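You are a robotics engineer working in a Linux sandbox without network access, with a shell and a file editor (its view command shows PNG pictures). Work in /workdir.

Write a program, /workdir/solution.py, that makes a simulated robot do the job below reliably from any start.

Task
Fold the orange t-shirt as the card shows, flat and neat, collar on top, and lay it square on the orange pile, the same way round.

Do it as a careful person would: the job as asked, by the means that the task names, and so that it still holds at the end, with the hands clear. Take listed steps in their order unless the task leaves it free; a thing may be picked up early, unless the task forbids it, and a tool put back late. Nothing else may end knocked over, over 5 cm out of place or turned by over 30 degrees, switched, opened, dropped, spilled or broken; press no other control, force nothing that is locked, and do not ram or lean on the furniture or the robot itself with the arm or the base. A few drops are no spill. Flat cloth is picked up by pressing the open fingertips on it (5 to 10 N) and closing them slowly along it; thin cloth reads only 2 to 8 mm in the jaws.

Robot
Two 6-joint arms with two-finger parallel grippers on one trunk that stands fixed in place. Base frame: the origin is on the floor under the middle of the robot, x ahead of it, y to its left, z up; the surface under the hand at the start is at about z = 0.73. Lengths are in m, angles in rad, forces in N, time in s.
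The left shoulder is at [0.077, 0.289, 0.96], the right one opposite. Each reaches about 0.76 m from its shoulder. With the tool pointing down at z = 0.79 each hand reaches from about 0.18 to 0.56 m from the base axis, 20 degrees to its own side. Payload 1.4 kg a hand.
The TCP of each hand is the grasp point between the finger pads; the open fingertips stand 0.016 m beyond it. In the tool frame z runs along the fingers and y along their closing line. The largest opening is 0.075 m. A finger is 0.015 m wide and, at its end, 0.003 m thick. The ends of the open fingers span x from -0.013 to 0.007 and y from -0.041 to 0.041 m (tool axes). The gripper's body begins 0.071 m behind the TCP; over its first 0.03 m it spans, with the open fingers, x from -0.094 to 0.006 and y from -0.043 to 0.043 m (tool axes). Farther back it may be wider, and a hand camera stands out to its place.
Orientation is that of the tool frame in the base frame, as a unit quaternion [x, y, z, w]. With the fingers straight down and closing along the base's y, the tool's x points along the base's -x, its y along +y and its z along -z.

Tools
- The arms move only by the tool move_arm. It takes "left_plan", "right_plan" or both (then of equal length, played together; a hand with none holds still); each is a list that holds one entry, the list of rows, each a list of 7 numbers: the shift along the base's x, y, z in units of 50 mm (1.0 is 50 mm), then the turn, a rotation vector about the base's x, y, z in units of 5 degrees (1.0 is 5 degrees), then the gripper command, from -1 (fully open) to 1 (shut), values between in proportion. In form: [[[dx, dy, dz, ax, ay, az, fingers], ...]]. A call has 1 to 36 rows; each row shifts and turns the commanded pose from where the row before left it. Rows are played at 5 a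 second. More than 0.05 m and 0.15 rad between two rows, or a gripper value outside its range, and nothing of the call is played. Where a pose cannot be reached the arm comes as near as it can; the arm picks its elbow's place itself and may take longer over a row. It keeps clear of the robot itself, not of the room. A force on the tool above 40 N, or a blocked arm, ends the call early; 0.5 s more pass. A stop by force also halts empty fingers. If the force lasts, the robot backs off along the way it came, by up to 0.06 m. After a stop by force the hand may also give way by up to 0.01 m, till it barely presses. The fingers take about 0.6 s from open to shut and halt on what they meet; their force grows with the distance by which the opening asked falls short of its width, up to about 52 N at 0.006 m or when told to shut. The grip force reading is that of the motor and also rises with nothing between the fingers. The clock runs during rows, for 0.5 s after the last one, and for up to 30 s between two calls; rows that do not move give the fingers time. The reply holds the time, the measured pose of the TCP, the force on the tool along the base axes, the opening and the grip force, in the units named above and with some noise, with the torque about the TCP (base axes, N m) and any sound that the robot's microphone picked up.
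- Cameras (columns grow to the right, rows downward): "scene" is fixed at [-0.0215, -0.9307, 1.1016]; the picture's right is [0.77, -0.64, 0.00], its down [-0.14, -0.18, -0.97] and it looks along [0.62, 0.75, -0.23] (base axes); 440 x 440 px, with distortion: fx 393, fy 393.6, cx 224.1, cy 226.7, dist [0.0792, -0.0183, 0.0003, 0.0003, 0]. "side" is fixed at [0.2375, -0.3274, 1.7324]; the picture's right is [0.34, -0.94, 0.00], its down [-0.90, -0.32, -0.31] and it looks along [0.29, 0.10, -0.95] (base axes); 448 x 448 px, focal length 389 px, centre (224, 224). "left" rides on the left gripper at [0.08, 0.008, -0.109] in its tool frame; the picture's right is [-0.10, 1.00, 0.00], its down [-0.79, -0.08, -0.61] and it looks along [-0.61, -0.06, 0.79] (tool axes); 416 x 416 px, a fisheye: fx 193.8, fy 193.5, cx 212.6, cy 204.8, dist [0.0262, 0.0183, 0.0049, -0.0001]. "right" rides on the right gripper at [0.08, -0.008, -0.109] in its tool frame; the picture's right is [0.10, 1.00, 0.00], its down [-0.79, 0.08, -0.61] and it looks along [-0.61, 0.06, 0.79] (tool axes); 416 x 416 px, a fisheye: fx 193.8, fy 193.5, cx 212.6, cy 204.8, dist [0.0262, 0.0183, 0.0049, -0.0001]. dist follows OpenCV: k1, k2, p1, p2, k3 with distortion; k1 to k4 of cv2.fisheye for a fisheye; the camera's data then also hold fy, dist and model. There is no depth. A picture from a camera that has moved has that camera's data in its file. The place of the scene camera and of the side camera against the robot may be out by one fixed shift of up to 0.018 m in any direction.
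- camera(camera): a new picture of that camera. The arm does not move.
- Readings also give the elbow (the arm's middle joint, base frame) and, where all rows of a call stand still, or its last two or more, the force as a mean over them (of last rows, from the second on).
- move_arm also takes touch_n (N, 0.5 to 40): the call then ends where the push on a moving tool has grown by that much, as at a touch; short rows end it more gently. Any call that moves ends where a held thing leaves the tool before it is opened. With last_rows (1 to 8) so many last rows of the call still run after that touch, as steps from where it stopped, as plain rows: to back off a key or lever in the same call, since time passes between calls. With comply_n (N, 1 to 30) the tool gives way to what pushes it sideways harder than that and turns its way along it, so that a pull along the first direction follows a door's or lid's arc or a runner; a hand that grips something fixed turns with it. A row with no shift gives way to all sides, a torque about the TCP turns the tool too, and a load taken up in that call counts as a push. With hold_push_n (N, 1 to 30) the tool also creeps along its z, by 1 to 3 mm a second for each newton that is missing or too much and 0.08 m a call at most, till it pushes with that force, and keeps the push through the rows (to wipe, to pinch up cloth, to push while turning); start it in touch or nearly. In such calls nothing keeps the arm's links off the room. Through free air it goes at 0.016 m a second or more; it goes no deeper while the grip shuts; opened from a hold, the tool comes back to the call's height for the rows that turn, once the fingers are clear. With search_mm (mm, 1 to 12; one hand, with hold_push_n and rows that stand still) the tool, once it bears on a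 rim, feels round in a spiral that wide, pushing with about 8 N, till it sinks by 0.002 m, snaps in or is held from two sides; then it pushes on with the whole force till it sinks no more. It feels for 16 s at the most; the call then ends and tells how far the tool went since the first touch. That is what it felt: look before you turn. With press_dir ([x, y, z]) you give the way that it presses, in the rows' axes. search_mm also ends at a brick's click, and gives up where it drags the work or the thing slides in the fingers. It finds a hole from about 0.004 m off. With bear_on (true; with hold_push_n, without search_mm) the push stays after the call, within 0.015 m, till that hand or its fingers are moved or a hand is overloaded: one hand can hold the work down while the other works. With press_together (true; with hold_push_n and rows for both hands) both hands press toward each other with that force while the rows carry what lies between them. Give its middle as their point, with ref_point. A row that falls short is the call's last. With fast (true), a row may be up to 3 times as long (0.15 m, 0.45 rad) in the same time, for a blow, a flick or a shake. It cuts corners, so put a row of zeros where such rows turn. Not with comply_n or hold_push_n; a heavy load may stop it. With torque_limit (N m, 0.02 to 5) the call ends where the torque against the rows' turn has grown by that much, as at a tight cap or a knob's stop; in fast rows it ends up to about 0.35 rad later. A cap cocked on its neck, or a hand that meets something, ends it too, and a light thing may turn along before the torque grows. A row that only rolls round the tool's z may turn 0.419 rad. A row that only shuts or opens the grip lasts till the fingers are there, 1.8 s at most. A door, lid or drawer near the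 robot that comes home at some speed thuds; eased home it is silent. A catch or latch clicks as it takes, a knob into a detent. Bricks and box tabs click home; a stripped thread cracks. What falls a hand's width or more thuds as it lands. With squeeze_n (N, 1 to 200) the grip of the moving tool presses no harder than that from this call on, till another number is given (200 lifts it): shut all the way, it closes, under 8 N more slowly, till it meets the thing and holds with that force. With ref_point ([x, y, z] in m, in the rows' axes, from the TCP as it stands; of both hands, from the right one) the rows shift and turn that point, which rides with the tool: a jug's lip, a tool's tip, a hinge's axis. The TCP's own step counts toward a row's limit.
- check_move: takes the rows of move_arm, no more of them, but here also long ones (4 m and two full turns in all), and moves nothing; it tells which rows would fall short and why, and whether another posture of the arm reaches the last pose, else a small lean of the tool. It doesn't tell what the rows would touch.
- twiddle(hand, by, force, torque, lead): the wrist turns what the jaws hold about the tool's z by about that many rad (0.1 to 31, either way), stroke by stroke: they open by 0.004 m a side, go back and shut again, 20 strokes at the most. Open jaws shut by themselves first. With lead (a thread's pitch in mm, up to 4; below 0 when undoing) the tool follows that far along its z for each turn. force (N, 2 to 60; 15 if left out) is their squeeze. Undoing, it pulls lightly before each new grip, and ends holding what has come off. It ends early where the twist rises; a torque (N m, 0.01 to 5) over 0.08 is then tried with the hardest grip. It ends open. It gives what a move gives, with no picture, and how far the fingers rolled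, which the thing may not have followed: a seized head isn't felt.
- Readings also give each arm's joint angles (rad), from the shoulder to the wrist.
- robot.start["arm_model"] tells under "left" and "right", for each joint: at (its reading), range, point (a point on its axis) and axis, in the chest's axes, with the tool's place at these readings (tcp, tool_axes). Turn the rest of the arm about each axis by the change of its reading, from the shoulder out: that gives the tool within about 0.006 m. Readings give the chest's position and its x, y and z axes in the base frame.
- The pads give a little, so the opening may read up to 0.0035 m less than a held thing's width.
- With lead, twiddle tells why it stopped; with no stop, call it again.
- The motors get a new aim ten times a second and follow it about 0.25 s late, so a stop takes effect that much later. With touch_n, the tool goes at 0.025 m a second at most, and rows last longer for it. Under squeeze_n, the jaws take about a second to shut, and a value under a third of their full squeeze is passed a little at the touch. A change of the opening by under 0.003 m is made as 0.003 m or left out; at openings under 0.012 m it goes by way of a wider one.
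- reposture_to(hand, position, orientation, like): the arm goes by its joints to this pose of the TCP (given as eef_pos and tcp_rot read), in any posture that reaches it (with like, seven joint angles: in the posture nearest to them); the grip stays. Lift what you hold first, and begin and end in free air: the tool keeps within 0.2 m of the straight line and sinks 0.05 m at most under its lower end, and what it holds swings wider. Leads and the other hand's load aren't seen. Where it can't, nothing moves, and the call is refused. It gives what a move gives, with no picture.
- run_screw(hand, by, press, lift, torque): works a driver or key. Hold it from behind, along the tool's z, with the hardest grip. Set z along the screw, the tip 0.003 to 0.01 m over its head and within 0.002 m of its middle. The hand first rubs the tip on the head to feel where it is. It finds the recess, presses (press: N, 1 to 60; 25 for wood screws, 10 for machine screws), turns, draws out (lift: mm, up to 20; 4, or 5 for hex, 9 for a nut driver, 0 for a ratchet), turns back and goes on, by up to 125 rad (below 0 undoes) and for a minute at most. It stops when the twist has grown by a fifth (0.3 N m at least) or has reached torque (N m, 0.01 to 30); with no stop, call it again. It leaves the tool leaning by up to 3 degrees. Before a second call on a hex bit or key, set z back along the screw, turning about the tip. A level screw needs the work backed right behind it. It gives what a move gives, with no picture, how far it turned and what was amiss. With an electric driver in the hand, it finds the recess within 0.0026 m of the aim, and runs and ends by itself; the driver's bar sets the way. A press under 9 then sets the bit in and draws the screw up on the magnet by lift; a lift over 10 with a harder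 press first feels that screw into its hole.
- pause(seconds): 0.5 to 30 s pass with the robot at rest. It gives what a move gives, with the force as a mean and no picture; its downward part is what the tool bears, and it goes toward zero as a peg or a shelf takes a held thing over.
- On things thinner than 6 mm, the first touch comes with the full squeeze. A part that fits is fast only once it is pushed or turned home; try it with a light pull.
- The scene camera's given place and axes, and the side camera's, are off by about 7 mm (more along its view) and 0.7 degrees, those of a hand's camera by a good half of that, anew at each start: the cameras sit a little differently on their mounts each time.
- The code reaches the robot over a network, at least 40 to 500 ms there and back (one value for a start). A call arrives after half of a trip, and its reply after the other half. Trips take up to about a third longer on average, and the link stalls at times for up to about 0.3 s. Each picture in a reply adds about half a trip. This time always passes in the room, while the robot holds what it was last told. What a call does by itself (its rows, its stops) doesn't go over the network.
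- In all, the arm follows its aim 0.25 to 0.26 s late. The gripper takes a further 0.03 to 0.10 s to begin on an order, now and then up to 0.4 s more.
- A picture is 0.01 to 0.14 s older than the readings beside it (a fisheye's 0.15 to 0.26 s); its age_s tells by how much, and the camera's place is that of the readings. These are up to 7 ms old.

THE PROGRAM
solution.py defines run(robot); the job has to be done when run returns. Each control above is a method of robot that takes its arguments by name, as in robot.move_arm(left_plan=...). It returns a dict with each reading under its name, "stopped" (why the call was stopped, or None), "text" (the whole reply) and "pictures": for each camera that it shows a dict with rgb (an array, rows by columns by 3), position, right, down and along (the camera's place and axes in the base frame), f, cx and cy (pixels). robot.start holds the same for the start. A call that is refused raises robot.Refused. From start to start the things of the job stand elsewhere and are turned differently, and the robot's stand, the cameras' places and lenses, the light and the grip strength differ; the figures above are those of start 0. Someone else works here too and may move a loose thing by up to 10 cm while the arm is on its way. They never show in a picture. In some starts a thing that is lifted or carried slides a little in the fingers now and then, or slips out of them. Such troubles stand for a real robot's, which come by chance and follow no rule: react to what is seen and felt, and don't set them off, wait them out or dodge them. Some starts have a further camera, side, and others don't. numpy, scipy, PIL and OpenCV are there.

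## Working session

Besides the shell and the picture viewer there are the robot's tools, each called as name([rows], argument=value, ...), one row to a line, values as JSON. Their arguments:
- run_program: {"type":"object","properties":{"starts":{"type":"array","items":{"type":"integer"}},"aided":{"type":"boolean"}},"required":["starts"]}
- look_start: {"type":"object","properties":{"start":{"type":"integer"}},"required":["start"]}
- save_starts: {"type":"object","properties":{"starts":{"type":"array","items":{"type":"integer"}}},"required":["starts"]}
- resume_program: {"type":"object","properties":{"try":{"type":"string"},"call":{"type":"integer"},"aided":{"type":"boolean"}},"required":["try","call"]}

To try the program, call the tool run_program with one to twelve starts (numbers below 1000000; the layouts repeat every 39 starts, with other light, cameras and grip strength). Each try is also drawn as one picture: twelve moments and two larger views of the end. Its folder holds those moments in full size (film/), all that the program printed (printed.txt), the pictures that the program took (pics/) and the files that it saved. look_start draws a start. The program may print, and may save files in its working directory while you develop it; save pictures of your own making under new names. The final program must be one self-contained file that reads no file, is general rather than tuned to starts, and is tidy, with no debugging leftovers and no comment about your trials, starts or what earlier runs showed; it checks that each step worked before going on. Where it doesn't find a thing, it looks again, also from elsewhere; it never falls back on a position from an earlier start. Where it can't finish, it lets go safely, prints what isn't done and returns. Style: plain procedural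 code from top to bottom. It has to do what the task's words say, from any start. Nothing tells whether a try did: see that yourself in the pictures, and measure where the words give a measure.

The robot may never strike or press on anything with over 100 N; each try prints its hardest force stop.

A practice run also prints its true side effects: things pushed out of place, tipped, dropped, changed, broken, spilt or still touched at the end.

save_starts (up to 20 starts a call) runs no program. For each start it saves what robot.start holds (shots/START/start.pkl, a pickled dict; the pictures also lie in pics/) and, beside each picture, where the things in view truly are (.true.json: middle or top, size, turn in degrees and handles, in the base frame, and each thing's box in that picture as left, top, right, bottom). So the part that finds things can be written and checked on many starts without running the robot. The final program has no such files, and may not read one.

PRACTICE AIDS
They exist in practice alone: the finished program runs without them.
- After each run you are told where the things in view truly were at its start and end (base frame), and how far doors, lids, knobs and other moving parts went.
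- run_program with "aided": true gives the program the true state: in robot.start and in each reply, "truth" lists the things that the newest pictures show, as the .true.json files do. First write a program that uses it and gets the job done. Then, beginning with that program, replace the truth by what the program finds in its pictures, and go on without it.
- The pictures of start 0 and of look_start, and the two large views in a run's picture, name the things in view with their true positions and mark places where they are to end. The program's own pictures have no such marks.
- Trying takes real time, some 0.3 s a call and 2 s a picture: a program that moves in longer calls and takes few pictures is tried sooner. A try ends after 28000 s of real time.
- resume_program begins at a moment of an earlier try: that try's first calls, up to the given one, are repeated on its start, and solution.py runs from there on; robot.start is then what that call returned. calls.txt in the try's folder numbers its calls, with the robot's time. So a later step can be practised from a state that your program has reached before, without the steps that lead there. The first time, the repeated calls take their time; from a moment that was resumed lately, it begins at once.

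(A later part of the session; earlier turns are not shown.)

```bash
cd /workdir; cat src/a_core.py
```

```text
"""Fold the orange t-shirt as the card shows (face down, sides in, hem up, turn over) and lay it on the orange pile.

The hands' cameras find the shirt and the pile. The flat shirt's outline also serves to learn how far the soft arms
are from where they read. Between the folds the shirt is slid round on the table, to where both hands reach it.
A frame is (x, y, angle) on the table; u runs along its angle and v to the left of it.
"""
import re
from types import SimpleNamespace

import cv2
import numpy as np
from scipy.optimize import least_squares
from scipy.spatial.transform import Rotation as Rot

HANDS = ('left', 'right')
SIDE = {'left': 1, 'right': -1}
UP = np.array([0.0, 0.0, 1.0])
TABLE = 0.73
TWO_LAYERS = TABLE + 0.006

# The arm: link lengths; wrist, fingertips and body in the tool frame; the front and top of the plate that the arms
# stand on; the jaws' largest opening; and the joints' stiffness (N m per rad) and the lag that friction gives them.
SHOULDER_OUT, UPPER_ARM, FOREARM, WRIST_LINK, ELBOW_OFFSET = 0.02, 0.264, 0.2524, 0.074, 0.24
WRIST = np.array([-0.044, 0.0, -0.1666])
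TIP = np.array([0.003, 0.0, 0.016])
OPEN_TIPS = np.array([[0.006, -0.0393, 0.016], [0.006, 0.0393, 0.016]])
BODY = np.array([[x, y, -0.075] for x in (-0.094, 0.006) for y in (-0.043, 0.043)])
PLATE = 0.165, 0.89
WIDEST = 0.075
STIFFNESS = np.array([80, 80, 80, 20, 10, 10])
FRICTION = np.radians([0.3, 1.05, 0.85, 0.75, 0.5, 0.65])

# Half of the flat shirt's outline: along it from the middle of the hem, and across it.
HALF = [(0, 0.182), (0.296, 0.182), (0.282, 0.221), (0.383, 0.285), (0.451, 0.169),
        (0.489, 0.07), (0.5, 0.059), (0.489, 0.037)]
NECK, MIDDLE = 0.484, (0.25, 0)
OUTLINE = np.array(HALF + [(NECK, 0)] + [(x, -y) for x, y in HALF[::-1]])

# The card's size, the shirt's outlines on the way to it, and the pile's outline, with the heights of their rims.
HALF_WIDTH, HALF_LENGTH, FOLD_TO_NECK = 0.1015, 0.12, 0.237
ONE_SIDE_IN = np.vstack([[(0, HALF_WIDTH + 0.002), (0.474, HALF_WIDTH + 0.002)], OUTLINE[5:]])
STRIP = np.vstack([[(0, HALF_WIDTH), (0.474, HALF_WIDTH)], OUTLINE[5:12], [(0.474, -HALF_WIDTH), (0, -HALF_WIDTH)]])
SQUARE = np.array([(-1, 1), (1, 1), (1, -1), (-1, -1)])
PACKET, PILE = SQUARE * [HALF_LENGTH, HALF_WIDTH + 0.002], SQUARE * [0.1145, 0.102]
FLAT_RIM, STRIP_RIM, PACKET_RIM, PILE_RIM, PILE_TOP = TABLE + np.array([0.003, 0.007, 0.011, 0.03, 0.041])

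# What the jaws read at the least on cloth, and on both halves of the packet.
HELD, BOTH_HALVES = 0.0006, 0.005

# The turn-over: how far from the packet's middle line the hands hold it, the cloth that their jaws gather, and how
# much more of it the right ones do; where along the pile the hands begin, and their height at the end.
GRIP, PLEAT, SKEW = 0.072, 0.064, 0.004
LAY_START, LAY_HEIGHT = -0.155, PILE_TOP + 0.023

# How far the pile may be shifted and turned to bring it within reach.
PILE_SHIFT, PILE_TURN = 0.04, 0.3

# The postures from which the flat shirt is seen: place of the left hand, yaw, tilt and the tilt's bearing.
POSTURES = ((0.31, 0.12, 0.84, 0, 0, 0), (0.43, 0.16, 0.86, 45, 12, -20), (0.56, 0.17, 1.05, 0, 50, -10),
            (0.58, 0.13, 0.86, -15, 35, -15), (0.46, 0.24, 0.88, -45, 0, 0), (0.31, 0.17, 0.87, -95, 0, 0),
            (0.42, 0.19, 0.97, -90, 15, -90))

# An arm's error: six joint offsets, four joints' sag per N m, a shift, and its camera's mount.
ERROR_MEAN = np.r_[0, -0.032, 0.04, 0, 0, 0, 0.0012, -0.0036, 0.0128, 0.018, 0, 0, 0.0025, 0, 0, 0, 0, -0.002, 0]
ERROR_SPREAD = np.r_[0.015, 0.025, 0.025, 0.06, 0.03, 0.04, 0.002, 0.002, 0.005, 0.008, 0.004, 0.008, 0.005,
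                     [0.004] * 3, [0.006] * 3]

# What is known so far: the robot, its last readings, the arms' errors and aims, and the pile's frame.
S = SimpleNamespace()


class Failed(Exception):
    """A step did not work and cannot be made good."""


class Again(Failed):
    """A step has to begin anew, with a fresh look."""


# ---------------------------------------------------------------- the arms

def unit(v):
    return np.asarray(v, float) / max(np.linalg.norm(v), 1e-9)


def turn(vector):
    return Rot.from_rotvec(vector).as_matrix()


def rotvec(matrix):
    return Rot.from_matrix(matrix).as_rotvec()


def tool(yaw=0.0, tilt=0.0, toward=0.0):
    """Fingers down and closing along y, turned by yaw, then tilted to point toward a bearing (degrees)."""
    a = np.radians(toward)
    lean = turn(np.radians(tilt) * np.array([np.sin(a), -np.cos(a), 0]))
    return lean @ turn(np.radians(yaw) * UP) @ np.diag([-1.0, 1.0, -1.0])


def chain(hand, p, R):
    """The joints' places and axes at a TCP pose, and the room left to the arm's limits (m)."""
    wrist = p + R @ WRIST
    out = unit((wrist - S.base[hand]) * [1, 1, 0])
    pitch = np.cross(UP, out)
    link = unit(R[:, 2] - (R[:, 2] @ pitch) * pitch)
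    shoulder = S.base[hand] + SHOULDER_OUT * out
    fourth = wrist - WRIST_LINK * link
    d = fourth - shoulder
    span = np.linalg.norm(d)
    cosine = (UPPER_ARM ** 2 + span ** 2 - FOREARM ** 2) / (2 * UPPER_ARM * span)
    rise = np.arctan2(d[2], d @ out) + np.arccos(np.clip(cosine, -1, 1))
    elbow = shoulder + UPPER_ARM * (np.cos(rise) * out + np.sin(rise) * UP)
    fore = unit(fourth - elbow)
    bend = np.arctan2(np.cross(fore, link) @ pitch, fore @ link) - ELBOW_OFFSET
    across = np.cross(pitch, link)
    roll = np.arccos(np.clip(R[:, 0] @ across, -1, 1))
    spare = min(UPPER_ARM + FOREARM - span, 0.15 * (1.536 - abs(bend)), 0.15 * (2.059 - roll))
    points = np.array([S.base[hand], shoulder, elbow, fourth, wrist, wrist])
    return points, np.array([UP, pitch, pitch, pitch, across, R[:, 2]]), spare


def joint_basis(hand, p, R):
    """How each joint's offset and sag shifts and turns the tool at this pose (6 x 10)."""
    points, axes, _ = chain(hand, p, R)
    twists = np.hstack([np.cross(axes, p - points), axes])
    centres = np.array([(points[1] + points[2]) / 2, (points[2] + points[3]) / 2, points[4],
                        p + R @ [-0.04, 0, -0.08]])
    weights = -9.81 * np.outer([1.3, 1.0, 0.85, 0.7], UP)
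    loads = [np.cross(centres[j - 1:] - points[j], weights[j - 1:]).sum(0) @ axes[j] for j in range(1, 5)]
    return np.vstack([twists, twists[1:5] * np.array(loads)[:, None]]).T


def error_basis(hand, p, R):
    """The same, with shifts counted from the middle of the work, and a free shift (6 x 13)."""
    return np.hstack([joint_basis(hand, p, R) - S.middle[hand], np.eye(6, 3)])


def true_pose(hand, p, R):
    """Where the fingertips really are when the TCP reads p, R."""
    e = error_basis(hand, p, R) @ S.error[hand][:13]
    R = turn(e[3:]) @ R
    return p + e[:3] + R @ TIP, R


def read_pose(hand, tip, R):
    """What the TCP has to read for the fingertips to be at tip, R."""
    p, Q = np.asarray(tip, float) - R @ TIP, R
    for _ in range(2):
        e = error_basis(hand, p, Q) @ S.error[hand][:13]
        p, Q = np.asarray(tip) - R @ TIP - e[:3], turn(-e[3:]) @ R
    return p, Q


def room(hand, tip, R):
    """What a pose leaves to the arm's limits and, for the hand's body, wrist and camera, to the table and the robot."""
    parts = tip + (np.vstack([BODY, WRIST, S.mount[hand][0]]) - TIP) @ R.T
    clear = np.minimum(parts[:, 2] - TABLE, np.maximum(parts[:, 0] - PLATE[0], parts[:, 2] - PLATE[1]))
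    return min(chain(hand, *read_pose(hand, tip, R))[2], (clear - [0, 0, 0, 0, 0.04, 0.02]).min())


def reachable(hand, tip, R, axes=None):
    """The orientation nearest to R in which the fingertips reach a place with room to spare."""
    axes = [[np.cos(a), np.sin(a), 0] for a in np.radians(np.arange(0, 360, 30))] if axes is None else axes
    best = room(hand, tip, R), R
    for angle in np.radians(np.arange(3, 76, 3)):
        if best[0] < 0.018:
            options = [turn(angle * np.asarray(axis)) @ R for axis in axes]
            best = max([best] + [(room(hand, tip, Q), Q) for Q in options], key=lambda option: option[0])
    return best[1]


def reading(hand):
    return np.array(S.now[hand + '_eef_pos']), Rot.from_quat(S.now[hand + '_tcp_rot']).as_matrix()


def where(hand):
    return true_pose(hand, *reading(hand))


def width(hand):
    return S.now[hand + '_grip_width']


def begin(robot):
    S.robot, S.now, S.expected = robot, robot.start, None
    S.base, S.middle, S.mount, S.error, S.aim, S.opening, S.goal = ({} for _ in range(7))
    for hand in HANDS:
        model, picture = robot.start['arm_model'][hand], robot.start['pictures'][hand]
        S.base[hand] = np.array([*model['point'][0][:2], model['point'][1][2]]) + robot.start['chest position']
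        S.middle[hand] = joint_basis(hand, np.array([0.35, 0.15 * SIDE[hand], 0.85]), tool())
        S.middle[hand][3:] = 0
        p, R = reading(hand)
        S.mount[hand] = R.T @ (picture['position'] - p), R.T @ camera_axes(picture)
        S.error[hand] = ERROR_MEAN * 0
        S.aim[hand] = p, R
        S.opening[hand] = WIDEST
        S.goal[hand] = (*where(hand), WIDEST, 0.0)


def rows_between(old, new, fast):
    """Equal rows that take each hand from its old (TCP place, orientation) to its new one, with an opening."""
    shifts = {hand: np.r_[(p - old[hand][0]) / 0.05, np.degrees(rotvec(R @ old[hand][1].T)) / 5]
              for hand, (p, R, _) in new.items()}
    size = max(max(np.linalg.norm(d[:3]) / 0.99, np.linalg.norm(d[3:]) / 1.7) for d in shifts.values())
    parts = 1 + int(size / (3 if fast else 1))
    return [{hand: [*map(float, d / parts), float(np.clip(1 - 2 * new[hand][2] / WIDEST, -1, 1))]
             for hand, d in shifts.items()}] * parts


def play(steps, fast=False):
    """Play each hand's list of (TCP place, orientation, opening). One stop, or a few short rows, are passed over."""
    todo, trouble = [dict(zip(steps, poses)) for poses in zip(*steps.values())], 0
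    while todo:
        rows, owners = [], []
        for index, (old, new) in enumerate(zip([S.aim] + todo, todo)):
            rows += rows_between(old, new, fast)
            owners += [index] * (len(rows) - len(owners))
        rows = rows[:36] if len(rows) <= 36 else rows[:owners.index(owners[36])]
        S.now = S.robot.move_arm(fast=fast, **{hand + '_plan': [[row[hand] for row in rows]] for hand in steps})
        cut = re.search(r'(?:stopped in|as the arm can:) row (\d+)', S.now['text'])
        rows = rows[:max(int(cut.group(1)), 1)] if cut else rows
        for hand in steps:
            for row in np.array([row[hand] for row in rows]):
                S.aim[hand] = S.aim[hand][0] + 0.05 * row[:3], turn(np.radians(5 * row[3:6])) @ S.aim[hand][1]
            if S.now['stopped'] or hand + ' hand out of reach' in S.now['text']:
                S.aim[hand] = reading(hand)
            S.opening[hand] = todo[owners[len(rows) - 1]][hand][2]
        if cut and 'left the tool' not in S.now['text']:
            trouble += 4 if S.now['stopped'] else 1
        if trouble > 7:
            raise Failed(S.now['stopped'] or 'a place was out of reach')
        todo = todo[owners[len(rows) - 1] + 1:]


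def swing(hand, tip, old, new):
    """The turn from one orientation to another: the long way round where the short one meets the wrist's stop."""
    short = rotvec(new @ old.T)
    ways = [short, short - 2 * np.pi * unit(short)][:1 + (np.linalg.norm(short) > 2.1)]
    return max(ways, key=lambda way: room(hand, tip, turn(way / 2) @ old))


def jacobian(hand, p, R):
    points, axes, _ = chain(hand, p, R)
    return np.hstack([np.cross(axes, p - points), axes]).T


def joint_change(hand, old, new):
    """The change of the joint angles between two TCP poses that lie close together."""
    twist = np.r_[new[0] - old[0], rotvec(new[1] @ old[1].T)]
    return np.linalg.lstsq(jacobian(hand, *old), twist, rcond=1e-3)[0]


def give(hand, p, R, push):
    """How far the joints give way when the fingertips push down with a force."""
    points, axes, _ = chain(hand, p, R)
    return -push * np.cross(axes, p + R @ TIP - points)[:, 2] / STIFFNESS


def move(ways, speed=0.22, rest=0):
    """Lead the fingertips through waypoints (place, orientation, opening, push); None keeps the last one's."""
    at, last, lead, bounds, steps = {}, {}, {}, {}, {}
    for hand in ways:
        at[hand], last[hand], steps[hand] = (*where(hand), S.opening[hand], S.goal[hand][3]), reading(hand), []
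        lead[hand] = joint_change(hand, last[hand], S.aim[hand]) - give(hand, *last[hand], S.goal[hand][3])
        bounds[hand] = np.clip(lead[hand], -1.6 * FRICTION, -FRICTION), np.clip(lead[hand], FRICTION, 1.6 * FRICTION)
    for waypoints in zip(*ways.values()):
        for hand, given in zip(ways, waypoints):
            tip, R, opening, push = (old if new is None else np.asarray(new, float)
                                     for old, new in zip(S.goal[hand], (*given, None, None, None)))
            S.goal[hand] = tip, reachable(hand, tip, R), opening, push
        spin = {hand: swing(hand, S.goal[hand][0], at[hand][1], S.goal[hand][1]) for hand in ways}
        count = int(np.ceil(max(max(np.linalg.norm(S.goal[hand][0] - at[hand][0]) / (0.2 * speed),
                                    np.linalg.norm(spin[hand]) / max(0.13, 0.4 * speed),
                                    abs(S.goal[hand][3] - at[hand][3]) / 4.1, 1) for hand in ways)))
        for hand in ways:
            (p0, R0, w0, f0), (p1, _, w1, f1) = at[hand], S.goal[hand]
            for t in np.arange(1, count + 1) / count:
                p, R = read_pose(hand, p0 + t * (p1 - p0), turn(t * spin[hand]) @ R0)
                lead[hand] = np.clip(lead[hand] + 2 * joint_change(hand, last[hand], (p, R)), *bounds[hand])
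                ahead = jacobian(hand, p, R) @ (lead[hand] + give(hand, p, R, f0 + t * (f1 - f0)))
                steps[hand].append((p + ahead[:3], turn(ahead[3:]) @ R, float(w0 + t * (w1 - w0))))
                last[hand] = p, R
            at[hand] = S.goal[hand]
    for hand in ways:
        steps[hand] += steps[hand][-1:] * rest
    play(steps, speed > 0.25)


def settle(hands, tolerance=0.003, tries=2):
    """Work off what the soft joints leave between the fingertips and their goals."""
    for _ in range(tries):
        off = [hand for hand in hands if np.linalg.norm(where(hand)[0] - S.goal[hand][0]) > tolerance]
        if off:
            move({hand: [S.goal[hand]] for hand in off}, rest=1)


# ---------------------------------------------------------------- the cameras

def camera_axes(picture):
    return np.array([picture['right'], picture['down'], picture['along']]).T


def lens_angle(picture, t):
    k = picture['dist']
    return 1 + t ** 2 * (k[0] + t ** 2 * (k[1] + t ** 2 * (k[2] + t ** 2 * k[3])))


def rays(picture, uv):
    """Directions in the camera's frame through the pixels of a hand's fisheye."""
    d = (np.asarray(uv, float) - [picture['cx'], picture['cy']]) / [picture['f'], picture['fy']]
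    r = np.maximum(np.linalg.norm(d, axis=-1), 1e-9)
    t = r.copy()
    for _ in range(15):
        t = r / lens_angle(picture, t)
    return np.concatenate([d * (np.sin(t) / r)[..., None], np.cos(t)[..., None]], -1)


def pixels(picture, d):
    """Pixels of directions in the camera's frame."""
    r = np.maximum(np.hypot(d[..., 0], d[..., 1]), 1e-9)
    t = np.minimum(np.arctan2(r, d[..., 2]), 1.7)
    scale = (t * lens_angle(picture, t) / r)[..., None]
    return d[..., :2] * scale * [picture['f'], picture['fy']] + [picture['cx'], picture['cy']]


def orange(rgb):
    """How orange each pixel is: 0 for the table, 1 for cloth."""
    r, g, b = np.moveaxis(rgb.astype(np.float32), -1, 0)
    vivid, bright, reddish = ((r - b) / (r + 8) - 0.25) / 0.5, (r - 35) / 30, (r / (g + 1) - 1.0) / 0.3
    return np.clip(np.minimum.reduce([vivid, bright, reddish]), 0, 1)


def make_view(hand, picture):
    """A hand's picture with its cloth, what the robot hides of the table, and the cloth's rim."""
    rgb = picture['rgb']
    cloth = orange(rgb)
    rows, columns = np.indices(cloth.shape)
    hidden = ((rgb.max(-1) < 75) & (cloth < 0.3)).astype(np.uint8)
    hidden = cv2.dilate(cv2.morphologyEx(hidden, cv2.MORPH_OPEN, np.ones((2, 2))), np.ones((7, 7))) > 0
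    hidden |= np.hypot(columns - picture['cx'], rows - picture['cy']) > 1.11 * picture['f']
    hidden[:3] = hidden[-3:] = hidden[:, :3] = hidden[:, -3:] = True
    fine = (cv2.resize(cloth, None, fx=4, fy=4, interpolation=cv2.INTER_LINEAR) > 0.5).astype(np.uint8)
    contours = cv2.findContours(fine, cv2.RETR_EXTERNAL, cv2.CHAIN_APPROX_NONE)[0]
    rim = np.vstack([np.zeros((0, 2))] + [(c[::8, 0] + 0.5) / 4 for c in contours if cv2.contourArea(c) > 16 * 60])
    rim = rim[~hidden[rim[:, 1].astype(int), rim[:, 0].astype(int)]]
    R = Rot.from_matrix(camera_axes(picture) @ S.mount[hand][1].T).as_matrix()
    p = picture['position'] - R @ S.mount[hand][0]
    return SimpleNamespace(hand=hand, picture=picture, cloth=cloth, hidden=hidden, rim=rays(picture, rim),
                           p=p, R=R, basis=error_basis(hand, p, R))


def take(*hands):
    return [make_view(hand, S.robot.camera(camera=hand)['pictures'][hand]) for hand in hands]


def mount(hand, error):
    return S.mount[hand][0] + error[13:16], turn(error[16:19]) @ S.mount[hand][1]


def eye(view, error=None):
    """The true place and axes of the camera that took a view."""
    error = S.error[view.hand] if error is None else error
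    e = view.basis @ error[:13]
    R = turn(e[3:]) @ view.R
    place, axes = mount(view.hand, error)
    return view.p + e[:3] + R @ place, R @ axes


def on_plane(place, directions, z):
    """Where rays meet a level plane, and how many radians of the view a metre there fills."""
    down = np.maximum(-directions[:, 2], 0.05)
    distance = (place[2] - z) / down
    return place[:2] + directions[:, :2] * distance[:, None], np.minimum(1, 1.5 * down) / distance


def rim_points(view, z=FLAT_RIM):
    place, axes = eye(view)
    return on_plane(place, view.rim @ axes.T, z)


def sample(view, image, points):
    """An image of the view looked up at points of the room (rows x columns x 3)."""
    place, axes = eye(view)
    uv = pixels(view.picture, (points - place) @ axes).astype(np.float32) - 0.5
    return cv2.remap(image, uv[..., 0], uv[..., 1], cv2.INTER_LINEAR, borderMode=cv2.BORDER_REPLICATE)


def plan_view(views, xy, z=FLAT_RIM):
    """For a grid of points on a level plane: how orange the views show them, and whether any shows them."""
    points = np.concatenate([xy, np.full(xy.shape[:2] + (1,), z)], -1)
    total, weight = np.zeros(xy.shape[:2]), np.zeros(xy.shape[:2])
    for view in views:
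        d = points - eye(view)[0]
        w = (1 - sample(view, view.hidden.astype(np.float32), points)) * (d[..., 2] / (d ** 2).sum(-1)) ** 4
        total += w * sample(view, view.cloth, points)
        weight += w
    return total / np.maximum(weight, 1e-9), weight > 1e-3


def grid(x0, x1, y0, y1, step):
    return np.stack(np.meshgrid(np.arange(x0, x1, step), np.arange(y0, y1, step), indexing='ij'), -1)


# ---------------------------------------------------------------- the flat shirt, and the arms' errors

def spin2(angle):
    return np.array([[np.cos(angle), -np.sin(angle)], [np.sin(angle), np.cos(angle)]])


def placed(frame, local):
    """Points of a frame (x, y, angle) on the table, in the base frame."""
    return np.asarray(local, float) @ spin2(frame[2]).T + frame[:2]


def local_to(frame, points):
    return (np.asarray(points, float) - frame[:2]) @ spin2(frame[2])


def outline_distance(outline, points):
    """Signed distance of points from an outline; below 0 inside."""
    edges = np.roll(outline, -1, 0) - outline
    dx, dy = points[:, :1] - outline[:, 0], points[:, 1:] - outline[:, 1]
    t = np.clip((dx * edges[:, 0] + dy * edges[:, 1]) / (edges ** 2).sum(1), 0, 1)
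    distance = np.sqrt(((dx - t * edges[:, 0]) ** 2 + (dy - t * edges[:, 1]) ** 2).min(1))
    crossed = ((dy < 0) != (dy < edges[:, 1])) & ((dx * edges[:, 1] - dy * edges[:, 0]) * edges[:, 1] < 0)
    return np.where(crossed.sum(1) % 2, -distance, distance)


def spot(views, outline, angles, z=FLAT_RIM, allowed=None):
    """The frame in which an outline best covers the orange in the views, and how well it does."""
    step, middle = 0.01, (outline.min(0) + outline.max(0)) / 2
    xy, patch = grid(-0.3, 1.2, -1.1, 1.0, step), grid(-0.4, 0.4001, -0.4, 0.4001, step)
    cloth, seen = plan_view(views, xy, z)
    evidence = np.where(seen, 2 * cloth - 1, 0).astype(np.float32)
    centres = xy[40:-40, 40:-40]
    best = (-np.inf, None)
    for angle in angles:
        d = outline_distance(outline, patch.reshape(-1, 2) @ spin2(angle) + middle).reshape(patch.shape[:2])
        template = np.where(d < 0, 1, np.where(d < 0.04, -1, 0)).astype(np.float32)
        score = cv2.matchTemplate(evidence, template, cv2.TM_CCORR) / np.abs(template).sum()
        if allowed:
            score[~allowed(centres)] = -1
        i, j = np.unravel_index(score.argmax(), score.shape)
        if score[i, j] > best[0]:
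            best = score[i, j], np.r_[centres[i, j] - spin2(angle) @ middle, angle]
    return best[1], best[0]


def rim_of(views, z):
    """The cloth's rim on a level plane as the views show it from fairly near."""
    points, fill = map(np.concatenate, zip(*[rim_points(view, z) for view in views]))
    return points[fill > 1.5]


def refine(points, outline, frame):
    """The frame in which an outline fits the rim points near it best."""
    for gate in (0.03, 0.015):
        close = points[np.abs(outline_distance(outline, local_to(frame, points))) < gate]
        if len(close) > 20:
            frame = least_squares(lambda f: outline_distance(outline, local_to(f, close)), frame,
                                  loss='cauchy', f_scale=gate / 5, x_scale=[1, 1, 4]).x
    return frame


def edge(points, a, b, gate=0.03):
    """The two ends of the straight edge that the rim shows near the line from a to b."""
    a, b = np.asarray(a, float), np.asarray(b, float)
    along = unit(b - a)
    across = np.array([-along[1], along[0]])
    t, d = (points - a) @ along / np.linalg.norm(b - a), (points - a) @ across
    close = (t > 0) & (t < 1) & (np.abs(d) < gate)
    if close.sum() < 8:
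        return np.array([a, b])
    t, d = t[close], d[close]
    ends = least_squares(lambda e: np.r_[e[0] + t * (e[1] - e[0]) - d, 0.2 * (e[1] - e[0])], [np.median(d)] * 2,
                         loss='cauchy', f_scale=0.003).x
    return np.array([a + ends[0] * across, b + ends[1] * across])


def find_fingertips(view):
    """The pixels of the two open fingertips in a view."""
    place, axes = S.mount[view.hand]
    found = []
    for u, v in np.round(pixels(view.picture, (OPEN_TIPS - place) @ axes)).astype(int):
        window = cv2.resize(view.picture['rgb'][v - 20:v + 20, u - 20:u + 20], None, fx=4, fy=4,
                            interpolation=cv2.INTER_CUBIC).max(-1).astype(float)
        dark = window < 0.5 * (np.percentile(window, 3) + np.percentile(window, 40))
        labels = cv2.connectedComponents(dark.astype(np.uint8))[1]
        rows, columns = np.nonzero(labels == np.bincount(np.r_[0, labels[-1][labels[-1] > 0]]).argmax())
        found.append(np.array([columns[rows <= rows.min() + 3].mean() + 0.5, rows.min()]) / 4 + [u - 20, v - 20])
    return np.array(found)


def calibrate(views, frame):
    """Fit both arms' errors and the shirt's frame so that the views agree; return these and each view's miss."""
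    tips = {hand: np.median([find_fingertips(v) for v in views if v.hand == hand], 0) for hand in HANDS}
    lens = {v.hand: v.picture for v in views}
    size = len(ERROR_MEAN)

    def errors(x):
        return dict(zip(HANDS, ERROR_MEAN + x[3:].reshape(2, size) * ERROR_SPREAD))

    def misses(x, rims):
        error, out = errors(x), []
        for view, rim in zip(views, rims):
            place, axes = eye(view, error[view.hand])
            points, fill = on_plane(place, rim @ axes.T, FLAT_RIM)
            miss = outline_distance(OUTLINE, local_to(frame + 0.02 * x[:3], points))
            out.append(np.array([miss, np.minimum(0.3 * fill, 1.5)]))
        return out

    def residuals(x, rims, weights, scale):
        miss = np.hstack(misses(x, rims))[0] * weights
        out = [np.sign(miss) * np.sqrt(np.log1p((miss / scale) ** 2)) * scale / max(scale, 0.004), x[3:]]
        for hand, error in errors(x).items():
            place, axes = mount(hand, error)
            out.append((pixels(lens[hand], (OPEN_TIPS - place) @ axes) - tips[hand]).ravel() / 0.5)
        return np.concatenate(out)

    x = np.zeros(3 + 2 * size)
    everything = [view.rim for view in views]
    for gate, scale, stride in ((0.09, 0.025, 6), (0.08, 0.015, 5), (0.04, 0.008, 4), (0.02, 0.004, 3),
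                                (0.012, 0.002, 2)):
        rims = [rim[(np.abs(miss) < gate) & (weight > 0.35)][::stride]
                for rim, (miss, weight) in zip(everything, misses(x, everything))]
        x = least_squares(residuals, x, args=(rims, np.hstack(misses(x, rims))[1], scale), max_nfev=10).x
    remains = [np.abs(miss * weight)[np.abs(miss) < 0.04] for miss, weight in misses(x, everything)]
    return frame + 0.02 * x[:3], errors(x), np.array([np.median(m) if len(m) > 20 else np.inf for m in remains])
```

```bash
cd /workdir; cat src/b_hands.py
```

```text
# ---------------------------------------------------------------- looking

def at_height(xy, z):
    return np.array([xy[0], xy[1], z])


def point(frame, u, v, z):
    return at_height(placed(frame, [u, v]), z)


def direction(frame, u, v):
    return at_height(spin2(frame[2]) @ [u, v], 0)


def frame_at(centre, angle, local_centre):
    return np.r_[np.asarray(centre) - spin2(angle) @ local_centre, angle]


def crossing(one, other):
    """Where two lines, each given by two points, cross."""
    (a, b), (c, d) = np.asarray(one, float), np.asarray(other, float)
    return a + np.linalg.solve(np.array([b - a, c - d]).T, c - a)[0] * (b - a)


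def beside(line, u):
    """How far across its frame a line lies at u."""
    return crossing(line, [(u, 0), (u, 1)])[1]


def facing(hand, lean=0.0, yaw=0.0):
    """Closing along x with the camera outboard, leaning toward the other hand, then turned by yaw (degrees)."""
    return tool(yaw - 90 * SIDE[hand], lean, yaw - 90 * SIDE[hand])


def tilted(R, degrees, onward):
    """R, tilted so that the fingers point that much further onward."""
    return turn(np.radians(degrees) * np.cross(onward, UP)) @ R


def raised(hand, z=0.82):
    """A waypoint straight above the fingertips."""
    return at_height(where(hand)[0], max(where(hand)[0][2], z)), None, None, 0


def survey():
    """Look at the flat shirt from many postures and learn the arms' errors from it; return its frame and the views."""
    for x, z in ((0.36, 0.99), (0.44, 1.05), (0.32, 1.08)):
        move({hand: [((x, 0.17 * s, z), tool(0, 10), WIDEST)] for hand, s in SIDE.items()}, rest=3)
        views = take(*HANDS)
        frame, cover = spot(views, OUTLINE, np.radians(np.arange(-180, 180, 6)))
        if cover < 0.35:
            continue
        middle = np.clip(placed(frame, MIDDLE)[1], -0.1, 0.1)
        for x, y, z, yaw, tilt, toward in POSTURES:
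            move({hand: [((x, middle + s * y, z), tool(s * yaw, tilt, s * toward))] for hand, s in SIDE.items()},
                 rest=3)
            views += take(*HANDS)
        frame, errors, misses = calibrate(views, frame)
        if np.sum(misses > 0.003) < 2:
            S.error = errors
            return frame, views
    raise Failed('no flat shirt was found')


def look(centre):
    """Pictures of both hands from above a place on the table."""
    x = np.clip(centre[0], 0.3, 0.5)
    move({hand: [raised(hand), ((x, centre[1] + 0.19 * s, 0.97), facing(hand, 15), WIDEST)]
          for hand, s in SIDE.items()}, speed=0.24, rest=3)
    return take(*HANDS)


def near(centre, radius):
    return lambda xy: np.linalg.norm(xy - centre, axis=-1) < radius


def find(outline, guess, z):
    """Look for the shirt, of this outline, around a guess; return its frame and its rim in that frame."""
    centre, views = placed(guess, (outline.min(0) + outline.max(0)) / 2), []
    for aside in ((0, 0), (-0.08, 0.06), (0.04, -0.08)):
        views += look(centre + aside)
        frame, cover = spot(views, outline, guess[2] + np.radians(np.arange(-40, 41, 4)), z, near(centre, 0.15))
        if cover > 0.65:
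            rim = rim_of(views, z)
            frame = refine(rim, outline, frame)
            rim = local_to(frame, rim)
            S.expected = outline, frame, z
            return frame, rim[np.abs(outline_distance(outline, rim)) < 0.06]
    raise Failed('the shirt does not lie in the shape that it should have')


def look_right(places):
    """Pictures of the right hand, pointing down, from above these (place, yaw)."""
    views = []
    for xy, yaw in places:
        move({'right': [raised('right', 0.9), (at_height(xy, 0.985), tool(yaw), WIDEST)]}, rest=3)
        views += take('right')
    return views


def find_pile(views, shirt, radius):
    """The frame of the pile, which lies beyond a radius from the shirt; more pictures are taken where need be."""
    def apart(xy):
        return ~near(shirt, radius)(xy)

    for more in ([], [((0.36, -0.3), 0), ((0.4, -0.45), 0)], [((0.5, -0.35), -60), ((0.3, -0.5), -90)]):
        views = views + look_right(more)
        frame, cover = spot(views, PILE, np.radians(np.arange(-44, 45, 4)), PILE_RIM, apart)
        if cover > 0.45:
            return refine(rim_of(views, PILE_RIM), PILE, frame)
    raise Failed('the pile was not found')


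def agreement(views, outline, frame, z):
    """The share of the table beside an outline's edges, close to the hands, that the views show as it should be."""
    xy = grid(0.1, 0.9, -0.7, 0.7, 0.007)
    cloth, seen = plan_view(views, xy, z)
    use = seen & np.any([near(view.p[:2], 0.13)(xy) for view in views], 0)
    d = outline_distance(outline, local_to(frame, xy[use]))
    right = ((cloth[use] > 0.5) == (d < 0))[(np.abs(d) > 0.015) & (np.abs(d) < 0.06)]
    return right.mean() if len(right) > 50 else 1.0


# ---------------------------------------------------------------- handling cloth

def paths(*poses):
    """Each hand's waypoints out of a sequence of poses of both."""
    return {hand: [pose[hand] for pose in poses] for hand in poses[0]}


def touch_down(grips, opening, push):
    """Set the fingertips down at their (place, orientation) and press, unless the shirt has moved since the look."""
    move({hand: [(tip + 0.08 * UP, R, opening, 0)] for hand, (tip, R) in grips.items()}, rest=2)
    if S.expected and agreement(take(*grips), *S.expected) < 0.9:
        raise Again('the shirt was not where it had been seen')
    S.expected = None
    move({hand: [(tip + z * UP,) for z in (0.035, 0.018, 0.013)] for hand, (tip, R) in grips.items()}, rest=1)
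    settle(grips, 0.004, 1)
    if any(np.linalg.norm(where(hand)[0] - tip - 0.013 * UP) > 0.02 for hand, (tip, R) in grips.items()):
        raise Again('a hand did not get to the cloth')
    move({hand: [(tip + 0.006 * UP,), (tip,), (None, None, None, push)] for hand, (tip, R) in grips.items()}, rest=1)


def holding(least=HELD):
    return all(width(hand) > least for hand in HANDS)


def check_hold():
    if not holding():
        raise Failed('the shirt slipped out of the fingers')


def pinch(grips, opening, push=7, least=HELD):
    """Press the open fingertips on the cloth, close them slowly along it, and lift a little."""
    touch_down(grips, opening, push)
    play({hand: [(S.aim[hand][0] - 0.0004 * (k % 2) * UP, S.aim[hand][1], (1 - t) * opening)
                 for k, t in enumerate((0.2, 0.4, 0.6, 0.8, 1, 1, 1), 1)] for hand in grips})
    tips = {hand: where(hand)[0] for hand in grips}
    move({hand: [(tip, None, 0, 2), (tip + 0.002 * UP, None, 0, 0), (tip + 0.006 * UP,), (tip + 0.018 * UP,)]
          for hand, tip in tips.items()}, rest=1)
    if not holding(least):
        move({hand: [(tip + 0.006 * UP,), (None, None, opening / 2), (None, None, opening), (tip + 0.04 * UP,)]
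              for hand, tip in tips.items()}, speed=0.1)
        raise Again('the fingers did not get hold of the cloth')


def grip_span():
    """The place midway between the hands, and half their distance."""
    left, right = where('left')[0][:2], where('right')[0][:2]
    return (left + right) / 2, np.linalg.norm(left - right) / 2


def let_go(onward, opening, sweep, unhook=None):
    """Open with the trailing finger at rest, let it sweep the pinched edge onward, and lift the fingers clear.

    Where an arm is at its full stretch, the sweep bends toward that arm's side. The hand named by unhook goes back a
    little before it rises, so that thin cloth cannot stay hooked on its fingertip."""
    ways = {}
    for hand in HANDS:
        tip, R = S.goal[hand][:2]
        aside = R[:, 1] * np.sign(R[:, 1] @ onward) * opening / 2
        for angle in np.radians(np.arange(0, 80, 5)):
            swept = (sweep + opening / 2) * turn(SIDE[hand] * angle * UP) @ onward
            end = tip + aside + swept - opening / 2 * onward
            if room(hand, end, reachable(hand, end, R)) > 0.002:
                break
        ways[hand] = [(tip + t * aside, R, t * opening, 0) for t in (0.35, 0.7, 1)]
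        ways[hand] += [(end - (hand == unhook) * back * onward + z * UP,)
                       for back, z in ((0, 0), (0.025, 0.008), (0.033, 0.03), (0.033, 0.06))]
    move(ways, speed=0.09)


def slide(frame, middle, stops, spots, z, lean=0.0, follow=1.0):
    """Slide a thing under shut fingertips at its spots (place, orientation), its middle going through stops."""
    def pose(hand, at):
        place, R = spots[hand]
        return point(at, *place, z), tilted(turn(follow * (at[2] - frame[2]) * UP) @ R, lean, [0, -SIDE[hand], 0])

    touch_down({hand: pose(hand, frame) for hand in spots}, 0, 4)
    last, frames = np.r_[placed(frame, middle), frame[2]], []
    for stop in np.array(stops):
        count = int(np.ceil(abs(stop[2] - last[2]) / 0.125 + 0.001))
        frames += [frame_at((x, y), angle, middle) for x, y, angle in np.linspace(last, stop, count + 1)[1:]]
        last = stop
    move({hand: [pose(hand, at) for at in frames] for hand in spots}, speed=0.18, rest=1)
    tips = {hand: at_height(where(hand)[0], z) for hand in spots}
    move({hand: [(tip + 0.005 * UP, None, None, 0), (tip + 0.04 * UP,), (tip + [0, 0.05 * SIDE[hand], 0.07],)]
          for hand, tip in tips.items()})
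    return frames[-1]
```

```bash
cd /workdir; ls runs/039_start482/ | head -60; cat runs/039_start482/printed.txt | tail -40; tail -40 runs/039_start482/calls.txt | cut -c1-200
```

```text
calls.txt
film
film.png
hover_fold_hem_up.pkl
hover_fold_second_side.pkl
hover_turn_collar_away.pkl
hover_turn_face_down.pkl
hover_turn_over_onto_pile.pkl
hover_turn_round.pkl
hover_turn_sideways.pkl
log.txt
pics
printed.txt
rec.pkl
set_flat.pkl
set_flipped.pkl
set_half.pkl
set_mid0.pkl
set_mid1.pkl
set_mid2.pkl
set_packet.pkl
set_round.pkl
set_sides.pkl
set_strip.pkl
set_turned.pkl
solution.py
state.pkl
v01_flat.jpg
v02_flat_scene.jpg
v03_turned.jpg
v04_turned_scene.jpg
v05_flipped.jpg
v06_flipped_scene.jpg
v07_sides.jpg
v08_sides_scene.jpg
v09_strip.jpg
v10_strip_scene.jpg
v11_packet.jpg
v12_packet_scene.jpg
v13_half.jpg
v14_half_scene.jpg
v15_round.jpg
v16_round_scene.jpg
v17_round.jpg
v18_round_scene.jpg
v19_carry0_scene.jpg
v20_mid0_scene.jpg
v21_carry1_scene.jpg
v22_mid1_scene.jpg
v23_carry2_scene.jpg
v24_mid2_scene.jpg
v25_end2_scene.jpg
141 264.5 s move_arm
142 266.3 s move_arm
143 273.9 s move_arm
144 276.2 s move_arm
145 277.4 s move_arm
146 277.7 s camera
147 282.6 s move_arm
148 282.9 s camera
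149 283.3 s camera
150 283.7 s camera
151 288.0 s move_arm
152 290.8 s move_arm
153 291.0 s camera
154 296.6 s move_arm
155 296.8 s camera
156 297.3 s camera
157 297.7 s camera
158 302.4 s move_arm
159 305.3 s move_arm
160 306.5 s move_arm
161 306.8 s camera
162 312.3 s move_arm
163 312.6 s camera
164 313.0 s camera
165 313.5 s camera
166 316.5 s move_arm
167 320.0 s move_arm
168 328.1 s move_arm
169 330.7 s move_arm
170 338.8 s move_arm
171 343.8 s move_arm
172 352.0 s move_arm
173 355.9 s move_arm
174 364.0 s move_arm
175 367.6 s move_arm
176 367.8 s camera
177 372.0 s move_arm
178 372.3 s camera
179 376.8 s move_arm
180 377.1 s camera
```

View /workdir/runs/039_start482/v17_round.jpg

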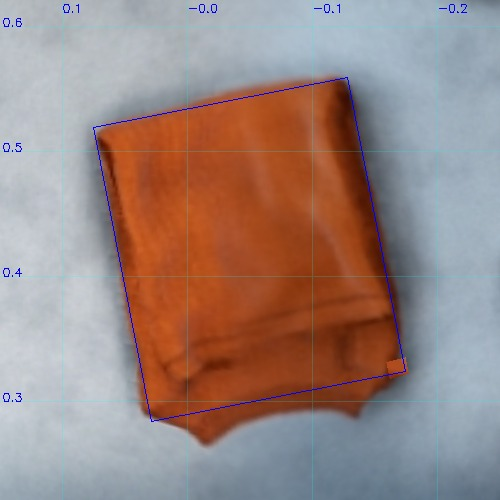

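```bash
cd /workdir; cat runs/039_start482/log.txt | cut -c1-200 | tail -50; cat dev/len.py; python3 dev/len.py 039
```

```text
  t=242.9 w=1239 r [ 0.3278 -0.1455  0.9249] err[-5 -4 -5] F[0 0 1] w0.0751 g0 
  t=245.5 w=1242 l [0.3016 0.0022 0.8136] err[-3  2 -3] F[1 0 2] w0.0721 g0 r [ 0.3323 -0.1403  0.8142] err[ 0  1 -3] F[1 0 1] w0.0721 g0 
AGREE turn_over_onto_pile 0.949
  t=248.0 w=1251 l [0.3026 0.0017 0.7491] err[-2  2 -1] F[0 1 2] w0.0721 g0 r [ 0.329  -0.1415  0.7479] err[-4  0 -2] F[0 0 1] w0.0721 g0 
  t=249.2 w=1260 r [ 0.3305 -0.1406  0.7479] err[-2  0 -2] F[ 2  0 -1] w0.0721 g0 
  t=251.0 w=1276 l [0.3022 0.0033 0.7385] err[-3  3  1] F[-4  6 16] w0.0721 g0 r [ 0.3311 -0.143   0.7383] err[-2 -2  1] F[ 0 -1 11] w0.0721 g0 
STOP 257.7 stopped in row 2 (right hand): the held thing left the tool; the commanded pose is now the measured one
  t=264.5 w=1437 l [ 0.3161 -0.0067  0.7412] err[11 -7  4] F[0 1 7] w0.0054 g8 r [ 0.3403 -0.1385  0.7386] err[8 3 2] F[-1  0  9] w0.0070 g24 
  t=266.3 w=1466 l [ 0.3157 -0.0042  0.7567] err[ 0  3 -3] F[-1 -1 -2] w0.0054 g8 r [ 0.3414 -0.1396  0.7559] err[ 1 -1 -1] F[ 0 -1 -3] w0.0062 g18 
PINCH turn_over_onto_pile ['0.0054', '0.0062']
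  t=273.9 w=1562 l [ 0.1696 -0.3474  1.0054] err[-1  2 -5] F[-2  8 -3] w0.0032 g50 r [ 0.204  -0.4841  1.0015] err[-1  3 -5] F[-2  4 -3] w0.0062 g18 
  t=276.2 w=1586 l [ 0.1726 -0.3568  1.0037] err[ 0  1 -4] F[ 1 -8  1] w0.0032 g50 r [ 0.2073 -0.4934  1.0016] err[ 0  2 -3] F[-2  4 -3] w0.0062 g18 
  t=277.4 w=1596 l [ 0.174  -0.3565  1.004 ] err[ 2  1 -4] F[ 2 -7  1] w0.0032 g50 
HOLD turn_over_onto_pile ['0.0032', '0.0062']
   truth {'centre': [0.199, -0.448, 0.88], 'corners': [[0.206, -0.564, 0.802], [0.336, -0.388, 0.781], [0.157, -0.335, 0.991], [0.189, -0.564, 0.817]], 'top_z': 1.025, 'own_corners': [[0.332, -0.392, 
   pile carry0 [0.33, -0.386, 0.761] -75.0
  t=282.6 w=1663 l [ 0.3746 -0.3091  0.8007] err[-6 -4  7] F[-5  8  2] w0.0030 g50 r [ 0.4032 -0.4433  0.797 ] err[-9  0  3] F[-7  3  3] w0.0062 g19 
MID mid0 0.0160 -0.0189
   truth {'centre': [0.297, -0.41, 0.786], 'corners': [[0.234, -0.535, 0.787], [0.412, -0.457, 0.78], [0.36, -0.28, 0.782], [0.174, -0.342, 0.771]], 'top_z': 0.82, 'own_corners': [[0.34, -0.398, 0.773
   pile mid0 [0.33, -0.386, 0.761] -75.0
  t=288.0 w=1744 l [ 0.1751 -0.359   1.0003] err[ 3 -1 -8] F[-1  1 -2] w0.0030 g50 r [ 0.2077 -0.4948  1.006 ] err[1 0 2] F[ 0  1 -2] w0.0062 g18 
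  t=290.8 w=1779 l [ 0.1739 -0.3564  1.0309] err[ 2  1 -3] F[ 2 -6  1] w0.0030 g50 r [ 0.2043 -0.4936  1.0172] err[-3  1  1] F[ 1  0 -3] w0.0062 g18 
HOLD turn_over_onto_pile ['0.0030', '0.0062']
   truth {'centre': [0.198, -0.446, 0.896], 'corners': [[0.176, -0.558, 0.832], [0.339, -0.447, 0.776], [0.214, -0.312, 0.909], [0.156, -0.344, 1.017]], 'top_z': 1.04, 'own_corners': [[0.332, -0.453, 
   pile carry1 [0.33, -0.386, 0.761] -75.0
  t=296.6 w=1871 l [ 0.3972 -0.3043  0.8009] err[-8 -6  7] F[-7  9  3] w0.0030 g50 r [ 0.4178 -0.4414  0.7972] err[-6 -1  3] F[-5  3  3] w0.0062 g18 
MID mid1 0.0130 -0.0599
   truth {'centre': [0.31, -0.405, 0.787], 'corners': [[0.242, -0.523, 0.792], [0.425, -0.458, 0.78], [0.382, -0.274, 0.783], [0.188, -0.346, 0.77]], 'top_z': 0.82, 'own_corners': [[0.342, -0.46, 0.77
   pile mid1 [0.33, -0.386, 0.761] -75.0
  t=302.4 w=1966 l [ 0.1751 -0.3598  1.0228] err[  3  -2 -11] F[ 1  0 -3] w0.0030 g50 r [ 0.2066 -0.4944  1.0177] err[0 1 1] F[ 0  1 -2] w0.0062 g18 
  t=305.3 w=1997 l [ 0.1745 -0.3556  1.0502] err[ 2  2 -6] F[ 2 -9  1] w0.0030 g50 r [ 0.205  -0.4924  1.036 ] err[-2  3  0] F[ 1  1 -2] w0.0059 g18 
  t=306.5 w=2009 l [ 0.1725 -0.3568  1.0525] err[ 0  1 -4] F[ 2 -9  2] w0.0030 g50 
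HOLD turn_over_onto_pile ['0.0030', '0.0059']
   truth {'centre': [0.199, -0.453, 0.915], 'corners': [[0.187, -0.56, 0.851], [0.322, -0.508, 0.776], [0.195, -0.324, 0.917], [0.158, -0.337, 1.038]], 'top_z': 1.061, 'own_corners': [[0.316, -0.51, 0
   pile carry2 [0.33, -0.386, 0.761] -75.0
  t=312.3 w=2085 l [ 0.419  -0.2979  0.8007] err[-8 -5  7] F[-6  8  2] w0.0030 g50 r [ 0.4387 -0.4381  0.798 ] err[-4 -3  4] F[-6  2  2] w0.0062 g19 
MID mid2 0.0150 -0.0599
   truth {'centre': [0.329, -0.404, 0.785], 'corners': [[0.276, -0.535, 0.75], [0.446, -0.454, 0.779], [0.405, -0.268, 0.782], [0.196, -0.37, 0.785]], 'top_z': 0.821, 'own_corners': [[0.315, -0.501, 0
   pile mid2 [0.33, -0.386, 0.761] -75.0
  t=316.5 w=2158 l [ 0.4672 -0.2763  0.8502] err[ 3  3 -4] F[ 0  1 -1] w0.0497 g0 r [ 0.4839 -0.4266  0.8545] err[ 3 -1 -3] F[ 5 -4  1] w0.0497 g0 
  t=320.0 w=2171 l [0.3577 0.1984 0.9701] err[-2 -2  0] F[4 0 2] w0.0497 g0 
  t=330.7 w=2211 r [ 0.4547 -0.3128  0.8435] err[ 6 -3  3] F[ 0  0 -1] w0.0467 g0 
  t=343.8 w=2288 r [ 0.2802 -0.4932  0.8321] err[ 6 -7  1] F[ 0  0 -1] w0.0437 g0 
  t=355.9 w=2392 r [ 0.3413 -0.4705  0.8307] err[ 2 -1  0] F[ 0  0 -1] w0.0437 g0 
  t=367.6 w=2467 r [ 0.4095 -0.4559  0.831 ] err[ 3 -3  0] F[ 0  0 -1] w0.0437 g0 
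   truth {'centre': [0.33, -0.404, 0.781], 'corners': [[0.277, -0.534, 0.748], [0.478, -0.448, 0.752], [0.427, -0.26, 0.781], [0.2, -0.36, 0.787]], 'top_z': 0.808, 'own_corners': [[0.315, -0.501, 0.75
   pile end2 [0.331, -0.386, 0.761] -75.0
  t=372.0 w=2473 r [ 0.3874 -0.3921  0.9848] err[-2 -2  0] F[ 4 -2  2] w0.0751 g0 
  t=376.8 w=2478 r [ 0.3324 -0.4536  0.9841] err[ 3 -4 -1] F[ 4 -2  2] w0.0751 g0 
OVERHANG 0.0175
import sys,re,glob,numpy as np
rows=[]
for run in sys.argv[1:]:
  for d in sorted(glob.glob(f'/workdir/runs/{run}_start*')):
    T={};P=None;pin=None
    for l in open(d+'/log.txt'):
        if l.startswith('   truth'): t=eval(l[8:]);T[t['snap']]=t
        if l.startswith('SEE round'): fr=np.array(re.findall(r'\[([^\]]*)\]',l)[1].split(),float)
        if l.startswith('PINCH turn_over'): pin=re.findall(r'0\.\d+',l)
        if l.startswith('   pile end2'): P=l
    if 'end2' not in T or 'round' not in T or not P: continue
    def loc(p,f): c,s=np.cos(f[2]),np.sin(f[2]);q=np.array(p)[...,:2]-f[:2];return 1e3*np.stack([q[...,0]*c+q[...,1]*s,-q[...,0]*s+q[...,1]*c],-1)
    t=T['round'];hem=loc(t['own_corners'][:2],fr)[:,0];neck=loc(t['neck'],fr)[0];c=np.sort(loc(t['corners'],fr)[:,0])
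    x=np.array(re.findall(r'-?\d+\.\d+',P),float);pf=np.r_[x[:2],np.radians(x[3]+90)]
    e=T['end2'];h2=loc(e['own_corners'][:2],pf)[:,0];n2=loc(e['neck'],pf)[0];c2=np.sort(loc(e['corners'],pf)[:,0]);cen=loc(e['centre'],pf)
    rows.append([*(hem-neck),c[3]-neck,*[1e3*float(p) for p in pin],n2-c2[0],n2,c2[0],h2.max()-n2,*cen])
    print(run,d.split('start')[1],' '.join('%5.0f'%v if i not in(3,4) else '%4.1f'%v for i,v in enumerate(rows[-1])))
print('hemL hemR len | pinL pinR | len neck fold hem-neck cu cv');R=np.array(rows);print(R.mean(0).round(1),'\n',R.std(0).round(1))
039 469    30    51   242  7.5  7.3   230   110  -120   -13   -11     4
039 471    40    40   244  8.3  7.0   234   109  -125   -26   -17    -5
039 479    20    17   240  6.9  8.4   225   111  -114     2    -7    -4
039 480    29    31   239  7.0  7.3   235   103  -132   -16   -21    -1
039 482    49    53   253  5.4  6.2   251   131  -120   -25    -6   -17
039 485    48    54   244  6.9  6.9   236   114  -122   -30   -13    -3
039 488    42    49   249  7.1  6.2   245   103  -142   -27   -26    -5
039 489    44    53   243  7.3  7.8   240   110  -130    -8   -16     1
039 491    21    12   237  7.7  8.0   235   113  -123    -9    -7     3
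039 493    29    51   247  7.6  6.8   240   105  -135   -18   -20    -6
039 498    27    26   239  7.3  7.7   222   109  -113     0   -10    -3
039 499    43    55   246  6.7  8.5   242   112  -131   -31   -17    -3
hemL hemR len | pinL pinR | len neck fold hem-neck cu cv
[  35.    41.   243.6    7.1    7.3  236.2  110.8 -125.4  -16.7  -14.2
   -3.2] 
 [ 9.7 14.7  4.5  0.7  0.7  7.6  6.9  8.2 10.9  6.1  5.1]
```

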